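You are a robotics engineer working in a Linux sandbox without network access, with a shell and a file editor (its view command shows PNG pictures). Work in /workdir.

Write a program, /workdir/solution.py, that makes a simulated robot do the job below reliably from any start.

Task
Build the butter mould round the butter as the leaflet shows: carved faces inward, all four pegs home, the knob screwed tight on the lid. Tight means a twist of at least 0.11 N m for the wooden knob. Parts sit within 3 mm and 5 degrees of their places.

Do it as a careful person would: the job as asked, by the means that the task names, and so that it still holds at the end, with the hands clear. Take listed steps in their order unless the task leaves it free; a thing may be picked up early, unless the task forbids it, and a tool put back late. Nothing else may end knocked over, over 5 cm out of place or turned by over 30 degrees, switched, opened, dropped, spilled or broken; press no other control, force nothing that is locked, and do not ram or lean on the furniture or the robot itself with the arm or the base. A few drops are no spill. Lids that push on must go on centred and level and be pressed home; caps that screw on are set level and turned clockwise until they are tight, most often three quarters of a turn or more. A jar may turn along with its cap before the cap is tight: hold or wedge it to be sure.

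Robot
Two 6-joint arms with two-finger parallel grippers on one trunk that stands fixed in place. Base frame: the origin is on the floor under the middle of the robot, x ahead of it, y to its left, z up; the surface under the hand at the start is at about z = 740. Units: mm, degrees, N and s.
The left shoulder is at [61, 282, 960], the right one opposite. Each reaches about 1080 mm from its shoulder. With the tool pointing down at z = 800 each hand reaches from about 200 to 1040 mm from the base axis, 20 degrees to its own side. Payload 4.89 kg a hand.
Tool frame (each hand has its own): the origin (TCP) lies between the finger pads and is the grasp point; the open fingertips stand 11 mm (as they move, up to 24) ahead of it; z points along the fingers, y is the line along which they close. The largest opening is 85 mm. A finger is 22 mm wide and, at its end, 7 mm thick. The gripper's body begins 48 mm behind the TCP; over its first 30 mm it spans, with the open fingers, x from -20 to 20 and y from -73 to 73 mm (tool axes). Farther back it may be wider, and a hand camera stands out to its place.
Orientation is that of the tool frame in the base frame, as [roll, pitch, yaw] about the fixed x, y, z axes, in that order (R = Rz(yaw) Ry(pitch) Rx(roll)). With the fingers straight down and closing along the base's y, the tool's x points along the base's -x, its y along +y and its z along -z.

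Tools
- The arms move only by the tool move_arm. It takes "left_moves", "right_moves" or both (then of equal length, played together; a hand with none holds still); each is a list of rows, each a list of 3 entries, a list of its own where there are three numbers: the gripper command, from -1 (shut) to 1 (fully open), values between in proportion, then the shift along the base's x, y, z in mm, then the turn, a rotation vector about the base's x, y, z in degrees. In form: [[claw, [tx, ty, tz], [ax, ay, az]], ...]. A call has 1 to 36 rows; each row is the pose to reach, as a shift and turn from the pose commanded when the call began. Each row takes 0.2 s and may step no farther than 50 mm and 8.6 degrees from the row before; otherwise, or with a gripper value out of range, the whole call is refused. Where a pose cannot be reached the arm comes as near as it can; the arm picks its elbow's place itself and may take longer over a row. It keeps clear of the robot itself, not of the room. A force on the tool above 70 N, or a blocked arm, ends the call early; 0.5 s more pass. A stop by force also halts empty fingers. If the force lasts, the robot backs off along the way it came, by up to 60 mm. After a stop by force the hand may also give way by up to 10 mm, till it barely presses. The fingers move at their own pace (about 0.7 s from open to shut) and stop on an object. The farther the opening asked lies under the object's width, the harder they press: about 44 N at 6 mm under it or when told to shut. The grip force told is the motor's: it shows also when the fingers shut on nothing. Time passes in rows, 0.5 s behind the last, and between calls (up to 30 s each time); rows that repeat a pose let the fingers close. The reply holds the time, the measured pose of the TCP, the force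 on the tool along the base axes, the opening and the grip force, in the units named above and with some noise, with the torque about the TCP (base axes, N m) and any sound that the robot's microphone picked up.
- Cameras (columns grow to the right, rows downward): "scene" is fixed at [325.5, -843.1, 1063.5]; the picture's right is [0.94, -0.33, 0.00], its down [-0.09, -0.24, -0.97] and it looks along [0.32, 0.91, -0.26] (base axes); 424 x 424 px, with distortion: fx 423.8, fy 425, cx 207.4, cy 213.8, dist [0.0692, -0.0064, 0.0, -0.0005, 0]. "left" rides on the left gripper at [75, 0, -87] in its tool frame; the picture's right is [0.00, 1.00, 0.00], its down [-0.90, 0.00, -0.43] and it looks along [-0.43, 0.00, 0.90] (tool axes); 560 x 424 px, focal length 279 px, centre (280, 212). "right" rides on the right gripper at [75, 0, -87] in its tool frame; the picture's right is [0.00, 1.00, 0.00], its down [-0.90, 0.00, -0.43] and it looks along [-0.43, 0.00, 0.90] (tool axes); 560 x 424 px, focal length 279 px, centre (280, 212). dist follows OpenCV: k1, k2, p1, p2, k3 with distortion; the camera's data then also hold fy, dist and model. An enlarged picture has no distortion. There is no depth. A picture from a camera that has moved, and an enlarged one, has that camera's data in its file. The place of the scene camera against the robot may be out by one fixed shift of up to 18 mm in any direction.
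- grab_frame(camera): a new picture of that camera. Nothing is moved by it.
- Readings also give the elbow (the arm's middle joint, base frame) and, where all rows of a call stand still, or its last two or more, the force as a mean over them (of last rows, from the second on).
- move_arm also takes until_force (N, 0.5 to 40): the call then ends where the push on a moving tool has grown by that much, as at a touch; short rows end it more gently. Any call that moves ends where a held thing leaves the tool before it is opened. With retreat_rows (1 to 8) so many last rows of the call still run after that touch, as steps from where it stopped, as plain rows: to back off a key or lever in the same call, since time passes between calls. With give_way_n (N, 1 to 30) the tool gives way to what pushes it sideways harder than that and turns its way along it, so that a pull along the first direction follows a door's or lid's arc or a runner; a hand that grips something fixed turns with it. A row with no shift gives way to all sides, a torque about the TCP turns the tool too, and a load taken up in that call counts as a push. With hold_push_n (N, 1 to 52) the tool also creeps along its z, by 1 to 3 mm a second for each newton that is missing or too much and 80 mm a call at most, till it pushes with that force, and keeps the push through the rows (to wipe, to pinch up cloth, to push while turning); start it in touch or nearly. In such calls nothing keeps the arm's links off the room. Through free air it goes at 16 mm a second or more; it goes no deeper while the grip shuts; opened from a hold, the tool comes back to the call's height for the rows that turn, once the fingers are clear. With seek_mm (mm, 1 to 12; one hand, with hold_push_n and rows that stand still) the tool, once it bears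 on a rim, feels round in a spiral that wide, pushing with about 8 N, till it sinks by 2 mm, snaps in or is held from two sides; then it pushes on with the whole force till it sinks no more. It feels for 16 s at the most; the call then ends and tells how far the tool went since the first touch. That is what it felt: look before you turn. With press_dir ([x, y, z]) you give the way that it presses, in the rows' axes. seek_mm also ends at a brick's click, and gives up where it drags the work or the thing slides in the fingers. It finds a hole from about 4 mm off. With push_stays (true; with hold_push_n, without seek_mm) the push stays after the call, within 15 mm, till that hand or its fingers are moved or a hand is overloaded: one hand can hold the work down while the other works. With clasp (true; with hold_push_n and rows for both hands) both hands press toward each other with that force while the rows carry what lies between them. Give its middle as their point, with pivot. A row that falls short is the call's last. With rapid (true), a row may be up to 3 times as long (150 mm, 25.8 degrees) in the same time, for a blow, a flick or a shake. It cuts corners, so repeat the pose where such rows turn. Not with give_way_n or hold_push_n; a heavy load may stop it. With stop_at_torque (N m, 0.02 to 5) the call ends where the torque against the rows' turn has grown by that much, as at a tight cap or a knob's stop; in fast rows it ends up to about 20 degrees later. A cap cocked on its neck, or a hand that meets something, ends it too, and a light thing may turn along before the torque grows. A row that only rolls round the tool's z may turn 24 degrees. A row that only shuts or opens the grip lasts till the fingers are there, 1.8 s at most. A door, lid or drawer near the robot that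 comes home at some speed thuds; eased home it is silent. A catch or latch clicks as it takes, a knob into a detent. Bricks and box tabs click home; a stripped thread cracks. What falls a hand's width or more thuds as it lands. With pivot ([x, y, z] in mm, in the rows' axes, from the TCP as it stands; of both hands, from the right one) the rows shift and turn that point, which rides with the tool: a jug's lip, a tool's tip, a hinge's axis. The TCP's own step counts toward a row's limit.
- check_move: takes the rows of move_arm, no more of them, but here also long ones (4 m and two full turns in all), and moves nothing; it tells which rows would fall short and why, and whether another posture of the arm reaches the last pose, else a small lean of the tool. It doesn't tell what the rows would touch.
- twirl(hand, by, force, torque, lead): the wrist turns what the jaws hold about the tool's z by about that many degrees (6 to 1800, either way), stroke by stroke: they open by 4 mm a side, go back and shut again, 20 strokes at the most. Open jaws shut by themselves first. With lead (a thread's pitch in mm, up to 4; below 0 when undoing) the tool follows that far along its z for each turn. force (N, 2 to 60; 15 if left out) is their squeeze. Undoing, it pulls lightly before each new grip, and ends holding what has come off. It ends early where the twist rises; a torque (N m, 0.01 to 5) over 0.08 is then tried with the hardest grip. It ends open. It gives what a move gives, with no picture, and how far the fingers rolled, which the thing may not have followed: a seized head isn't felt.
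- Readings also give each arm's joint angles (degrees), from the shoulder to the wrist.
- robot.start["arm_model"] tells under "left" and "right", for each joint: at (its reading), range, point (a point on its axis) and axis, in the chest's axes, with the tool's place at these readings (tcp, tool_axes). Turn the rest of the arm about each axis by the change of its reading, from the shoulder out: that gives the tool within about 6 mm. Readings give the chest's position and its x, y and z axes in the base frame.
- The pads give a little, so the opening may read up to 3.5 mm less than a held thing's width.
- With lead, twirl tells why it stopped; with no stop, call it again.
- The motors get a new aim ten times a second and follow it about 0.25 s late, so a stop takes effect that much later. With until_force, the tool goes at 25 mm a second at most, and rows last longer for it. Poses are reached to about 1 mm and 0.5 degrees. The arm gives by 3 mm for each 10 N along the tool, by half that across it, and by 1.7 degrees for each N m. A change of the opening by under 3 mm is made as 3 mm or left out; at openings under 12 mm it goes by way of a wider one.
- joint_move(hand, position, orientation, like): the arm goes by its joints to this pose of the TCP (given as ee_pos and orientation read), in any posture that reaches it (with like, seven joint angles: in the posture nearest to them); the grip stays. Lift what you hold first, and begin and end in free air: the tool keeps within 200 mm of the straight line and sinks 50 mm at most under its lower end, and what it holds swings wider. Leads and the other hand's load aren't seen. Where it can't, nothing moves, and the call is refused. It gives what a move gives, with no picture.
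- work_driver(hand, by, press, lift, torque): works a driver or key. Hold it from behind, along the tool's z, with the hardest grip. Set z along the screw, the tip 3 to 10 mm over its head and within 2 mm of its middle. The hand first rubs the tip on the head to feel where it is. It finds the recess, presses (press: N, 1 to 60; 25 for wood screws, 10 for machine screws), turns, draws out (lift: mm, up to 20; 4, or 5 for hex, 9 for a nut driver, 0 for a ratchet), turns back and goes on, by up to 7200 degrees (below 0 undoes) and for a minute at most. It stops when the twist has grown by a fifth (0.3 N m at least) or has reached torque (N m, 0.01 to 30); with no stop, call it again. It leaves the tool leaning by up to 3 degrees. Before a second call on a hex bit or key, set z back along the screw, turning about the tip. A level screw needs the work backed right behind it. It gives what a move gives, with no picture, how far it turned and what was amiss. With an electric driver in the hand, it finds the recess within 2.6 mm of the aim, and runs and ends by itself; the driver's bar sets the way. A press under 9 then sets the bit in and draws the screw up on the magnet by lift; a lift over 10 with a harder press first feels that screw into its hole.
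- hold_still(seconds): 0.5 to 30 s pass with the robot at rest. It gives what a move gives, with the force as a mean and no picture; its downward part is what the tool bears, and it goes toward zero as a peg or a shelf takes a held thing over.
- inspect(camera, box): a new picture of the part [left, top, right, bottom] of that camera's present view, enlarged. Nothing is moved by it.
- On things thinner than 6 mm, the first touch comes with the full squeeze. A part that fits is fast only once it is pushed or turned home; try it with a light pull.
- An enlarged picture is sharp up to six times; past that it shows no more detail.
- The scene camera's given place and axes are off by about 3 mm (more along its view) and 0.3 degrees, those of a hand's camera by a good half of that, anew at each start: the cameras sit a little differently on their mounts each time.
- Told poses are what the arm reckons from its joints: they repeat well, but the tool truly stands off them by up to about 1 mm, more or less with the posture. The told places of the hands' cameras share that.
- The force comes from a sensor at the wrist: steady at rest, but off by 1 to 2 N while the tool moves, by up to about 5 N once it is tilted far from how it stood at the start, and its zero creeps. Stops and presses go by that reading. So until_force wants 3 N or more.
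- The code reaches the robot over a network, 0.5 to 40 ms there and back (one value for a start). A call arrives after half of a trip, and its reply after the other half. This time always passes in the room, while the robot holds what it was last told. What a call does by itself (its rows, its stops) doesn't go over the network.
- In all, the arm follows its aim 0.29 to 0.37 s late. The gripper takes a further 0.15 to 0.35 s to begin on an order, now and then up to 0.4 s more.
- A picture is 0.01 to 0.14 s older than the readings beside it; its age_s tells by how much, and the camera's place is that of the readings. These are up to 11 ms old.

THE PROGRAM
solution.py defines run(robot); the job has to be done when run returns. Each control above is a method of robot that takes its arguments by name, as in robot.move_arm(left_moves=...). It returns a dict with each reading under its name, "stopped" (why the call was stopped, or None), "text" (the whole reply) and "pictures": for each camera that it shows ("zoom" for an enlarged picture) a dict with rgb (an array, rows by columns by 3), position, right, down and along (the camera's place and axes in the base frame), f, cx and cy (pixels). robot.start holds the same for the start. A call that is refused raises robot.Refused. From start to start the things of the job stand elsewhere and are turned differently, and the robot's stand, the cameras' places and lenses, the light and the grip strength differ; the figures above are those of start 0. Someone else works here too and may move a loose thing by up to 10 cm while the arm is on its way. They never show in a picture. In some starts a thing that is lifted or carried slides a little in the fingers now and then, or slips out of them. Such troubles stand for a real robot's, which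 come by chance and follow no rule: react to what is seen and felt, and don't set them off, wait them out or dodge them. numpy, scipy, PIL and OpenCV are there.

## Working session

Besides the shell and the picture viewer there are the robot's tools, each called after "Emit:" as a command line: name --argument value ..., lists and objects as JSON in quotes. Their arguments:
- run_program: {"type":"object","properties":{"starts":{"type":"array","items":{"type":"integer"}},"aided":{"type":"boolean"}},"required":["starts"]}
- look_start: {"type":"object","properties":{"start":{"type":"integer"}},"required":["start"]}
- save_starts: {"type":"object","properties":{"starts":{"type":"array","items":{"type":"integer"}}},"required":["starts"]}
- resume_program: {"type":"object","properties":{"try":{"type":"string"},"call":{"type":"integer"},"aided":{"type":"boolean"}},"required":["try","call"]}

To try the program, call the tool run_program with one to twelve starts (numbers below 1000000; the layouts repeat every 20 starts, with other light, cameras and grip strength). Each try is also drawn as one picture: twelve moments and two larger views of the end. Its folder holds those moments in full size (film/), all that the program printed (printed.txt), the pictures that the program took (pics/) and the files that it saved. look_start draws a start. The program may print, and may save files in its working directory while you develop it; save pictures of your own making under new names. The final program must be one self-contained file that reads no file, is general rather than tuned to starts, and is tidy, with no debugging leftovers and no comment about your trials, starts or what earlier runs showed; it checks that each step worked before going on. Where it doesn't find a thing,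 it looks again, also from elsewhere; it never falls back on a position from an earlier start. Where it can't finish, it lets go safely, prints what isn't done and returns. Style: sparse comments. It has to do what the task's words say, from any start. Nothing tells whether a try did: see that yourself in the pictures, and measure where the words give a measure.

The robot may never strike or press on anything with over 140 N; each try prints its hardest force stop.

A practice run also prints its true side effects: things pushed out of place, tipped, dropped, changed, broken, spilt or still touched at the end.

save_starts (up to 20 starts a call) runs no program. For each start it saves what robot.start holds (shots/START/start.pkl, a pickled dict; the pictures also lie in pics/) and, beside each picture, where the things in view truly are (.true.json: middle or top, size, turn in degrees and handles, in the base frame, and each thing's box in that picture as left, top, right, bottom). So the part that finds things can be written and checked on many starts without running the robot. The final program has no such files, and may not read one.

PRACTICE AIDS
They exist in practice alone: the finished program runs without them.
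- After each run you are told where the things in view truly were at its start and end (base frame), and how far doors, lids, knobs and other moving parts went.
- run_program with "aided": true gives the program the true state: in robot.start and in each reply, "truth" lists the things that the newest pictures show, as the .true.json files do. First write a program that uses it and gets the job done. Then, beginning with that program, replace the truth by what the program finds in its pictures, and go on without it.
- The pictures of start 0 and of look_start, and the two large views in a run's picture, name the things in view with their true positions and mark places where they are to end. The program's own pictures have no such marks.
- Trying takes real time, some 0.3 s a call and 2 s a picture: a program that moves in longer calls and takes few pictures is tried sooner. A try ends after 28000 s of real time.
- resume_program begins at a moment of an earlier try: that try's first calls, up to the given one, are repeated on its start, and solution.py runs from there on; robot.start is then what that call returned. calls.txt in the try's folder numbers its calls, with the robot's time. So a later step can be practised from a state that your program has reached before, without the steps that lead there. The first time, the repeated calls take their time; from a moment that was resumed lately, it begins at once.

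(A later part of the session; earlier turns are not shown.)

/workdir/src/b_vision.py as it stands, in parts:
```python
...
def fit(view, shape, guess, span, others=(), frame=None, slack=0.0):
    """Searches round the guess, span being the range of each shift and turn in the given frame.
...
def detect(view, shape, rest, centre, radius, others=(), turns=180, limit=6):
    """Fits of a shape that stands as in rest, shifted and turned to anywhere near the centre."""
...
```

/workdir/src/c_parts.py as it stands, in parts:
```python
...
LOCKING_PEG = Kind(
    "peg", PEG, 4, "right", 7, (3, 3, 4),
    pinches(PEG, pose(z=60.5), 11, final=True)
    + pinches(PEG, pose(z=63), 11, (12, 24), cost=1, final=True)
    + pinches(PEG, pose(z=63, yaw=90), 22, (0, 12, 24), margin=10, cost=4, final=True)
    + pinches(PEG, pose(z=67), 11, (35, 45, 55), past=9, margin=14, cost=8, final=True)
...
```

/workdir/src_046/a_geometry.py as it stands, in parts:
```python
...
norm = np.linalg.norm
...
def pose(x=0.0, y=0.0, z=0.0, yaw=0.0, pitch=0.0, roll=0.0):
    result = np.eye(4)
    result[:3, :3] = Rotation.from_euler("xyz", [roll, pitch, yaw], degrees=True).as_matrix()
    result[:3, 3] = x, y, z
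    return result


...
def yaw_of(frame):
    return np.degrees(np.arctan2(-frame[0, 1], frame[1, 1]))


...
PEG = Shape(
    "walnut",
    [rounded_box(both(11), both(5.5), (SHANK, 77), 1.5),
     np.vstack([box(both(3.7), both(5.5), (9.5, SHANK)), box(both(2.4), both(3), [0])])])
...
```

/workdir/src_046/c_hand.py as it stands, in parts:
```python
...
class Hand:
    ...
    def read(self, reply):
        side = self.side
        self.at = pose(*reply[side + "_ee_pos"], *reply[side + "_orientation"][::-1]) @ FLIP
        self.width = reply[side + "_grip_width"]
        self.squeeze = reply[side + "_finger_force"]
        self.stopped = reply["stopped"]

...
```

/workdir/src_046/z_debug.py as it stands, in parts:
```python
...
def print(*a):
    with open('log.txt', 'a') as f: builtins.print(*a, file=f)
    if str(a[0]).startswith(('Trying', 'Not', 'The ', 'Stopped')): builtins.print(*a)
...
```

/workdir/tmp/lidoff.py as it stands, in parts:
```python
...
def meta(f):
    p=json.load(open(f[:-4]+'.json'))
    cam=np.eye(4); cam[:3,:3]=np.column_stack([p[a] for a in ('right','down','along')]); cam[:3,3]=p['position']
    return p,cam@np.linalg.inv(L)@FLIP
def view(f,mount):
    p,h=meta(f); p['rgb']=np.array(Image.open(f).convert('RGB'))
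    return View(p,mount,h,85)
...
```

View /workdir/tmp/v202.png

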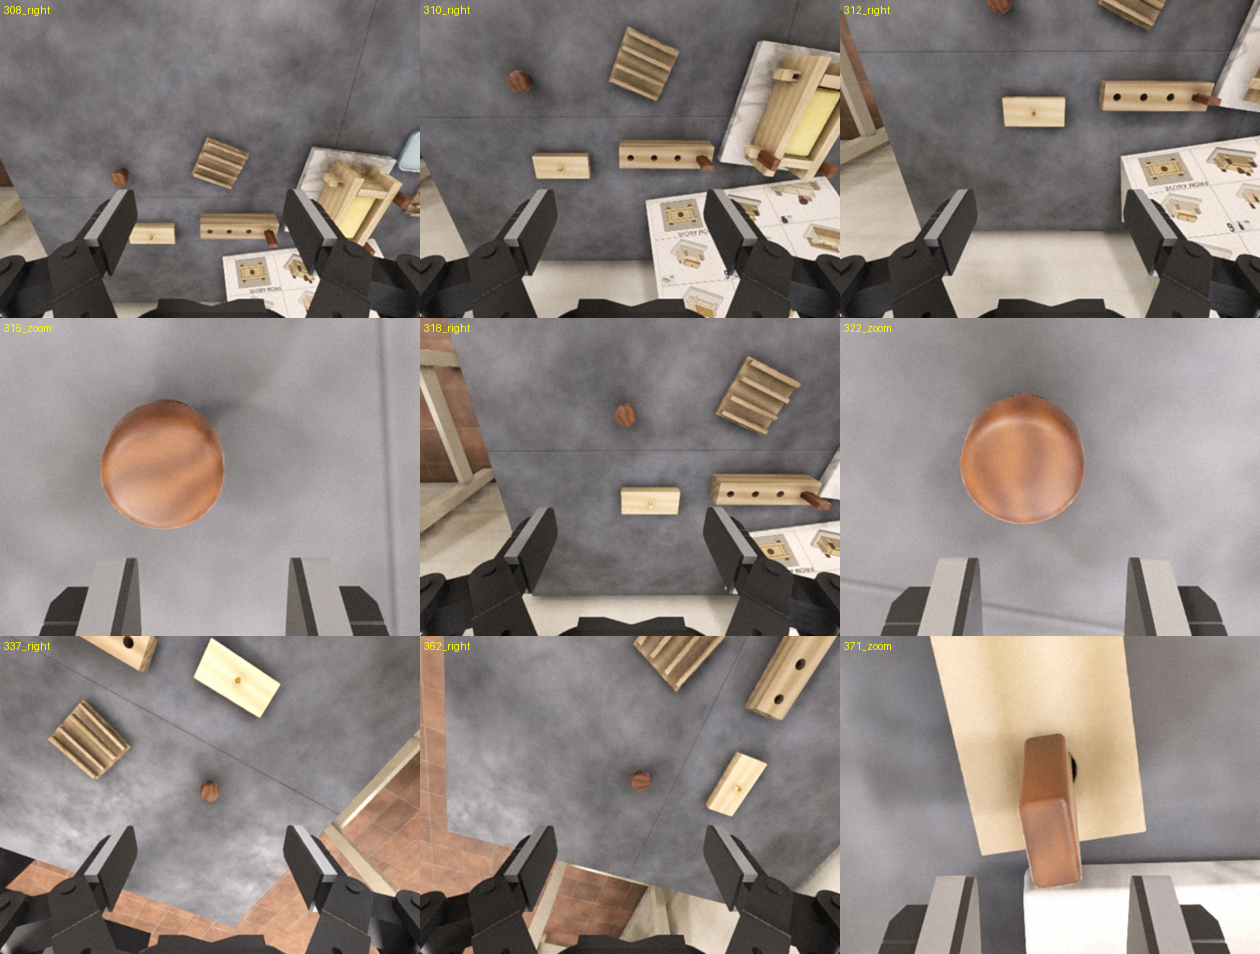

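```bash
cd /workdir; cat > tmp/det202.py <<'E'
import sys; sys.argv=sys.argv[:1]
exec(open('tmp/lidoff.py').read())
for d,names,true in (('runs/074_start202',['308_right','310_right','312_right','318_right'],(810,-136)),('runs/072_start185',['312_right','318_right'],(788,-85))):
  for n in names:
    f=d+'/pics/'+n+'.png'; v=view(f,np.eye(4)); h=meta(f)[1]
    fits=detect(v,PEG,LOCKING_PEG.stored,h[:2,3],330,[],turns=180,limit=8)
    print(d[-3:],n,h[:3,3].round(),'dist',round(norm(h[:2,3]-true)),[(x.at[:2,3].round().tolist(),round(yaw_of(x.at)),round(x.score,2),x.count) for x in fits[:4]])
    g=fit(v,PEG,pose(*true,747,-90),(5,5,0,0,0,5)); print('      true:',g.at[:2,3].round(1),round(g.score,2),g.count)
E
python3 -B tmp/det202.py
```

```text
202 308_right [ 501. -280. 1082.] dist 341 [([637.0, -457.0], 105, np.float64(0.48), 107), ([795.0, -144.0], 24, np.float64(0.48), 111)]
      true: [ 811.  -134.5] 0.64 126
202 310_right [ 701. -280. 1081.] dist 181 [([809.0, -134.0], 93, np.float64(0.61), 98), ([803.0, -13.0], 163, np.float64(0.58), 113), ([659.0, -451.0], 11, np.float64(0.39), 76), ([914.0, -175.0], 11, np.float64(0.05), 115)]
      true: [ 809.2 -135.7] 0.65 98
202 312_right [ 821. -399. 1081.] dist 264 [([809.0, -134.0], 84, np.float64(0.58), 106), ([677.0, -471.0], 93, np.float64(0.5), 49), ([765.0, -693.0], 0, np.float64(0.17), 97), ([823.0, -693.0], 0, np.float64(0.14), 106)]
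      true: [ 808.8 -134.5] 0.59 106
202 318_right [ 679. -472. 1042.] dist 361 [([653.0, -472.0], 12, np.float64(0.66), 54), ([755.0, -765.0], 82, np.float64(0.22), 119), ([668.0, -766.0], 93, np.float64(0.18), 104), ([728.0, -704.0], 93, np.float64(0.17), 106)]
      true: [ 809.5 -132.8] 0.66 128
185 312_right [ 499. -280. 1081.] dist 348 [([542.0, -258.0], 12, np.float64(0.7), 64), ([446.0, -592.0], 94, np.float64(0.1), 83), ([483.0, -584.0], 12, np.float64(0.06), 96)]
      true: [788. -85.] 0.0 0
185 318_right [ 541. -258. 1041.] dist 302 [([544.0, -258.0], 12, np.float64(0.71), 59), ([595.0, -580.0], 70, np.float64(0.03), 109)]
      true: [788. -85.] 0.0 0
```

```bash
cd /workdir; rm -rf __pycache__; cmp solution.py runs/074_start210/solution.py && cmp solution.py runs/073_start181/solution.py && echo "identical to the tested file"; echo "--- file access / truth / leftovers:"; grep -nE "open\(|\.load\(|np\.save|imwrite|imread|pickle|truth|debug|probe\b|TODO|sleep|start [0-9]" solution.py; echo "--- prints:"; grep -n "print(" solution.py; echo "--- comments:"; grep -n "#" solution.py; echo "--- unused names, longest line:"; python3 -B - <<'E'
import ast,re
s=open('solution.py').read(); t=ast.parse(s)
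names={n.name for n in ast.walk(t) if isinstance(n,(ast.FunctionDef,ast.ClassDef))}
names|={x.id for n in t.body if isinstance(n,ast.Assign) for tg in n.targets for x in ast.walk(tg) if isinstance(x,ast.Name)}
print([n for n in names if len(re.findall(r'\b%s\b'%n,s))<2], max(map(len,s.splitlines())))
E
echo "--- printed in the last 24 tries:"; cat runs/073_*/printed.txt runs/074_*/printed.txt | sort | uniq -c
```

```text
identical to the tested file
--- file access / truth / leftovers:
--- prints:
1748:                print("Trying again:", trouble)
1791:        print("Stopped:", trouble)
1793:    print("Not in place: " + ", ".join(job.missing()) if job.missing() else "The mould is built.")
--- comments:
40:# ---------------------------------------------------------------- geometry
286:# ---------------------------------------------------------------- vision
754:# ---------------------------------------------------------------- parts
907:# ---------------------------------------------------------------- hands
1172:# ---------------------------------------------------------------- the bench
1273:# ---------------------------------------------------------------- fetching
1489:# ---------------------------------------------------------------- the job
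--- unused names, longest line:
[] 119
--- printed in the last 24 tries:
     24 The mould is built.
      2 Trying again: the lid slipped out of the fingers
      1 Trying again: the peg slipped out of the fingers
```

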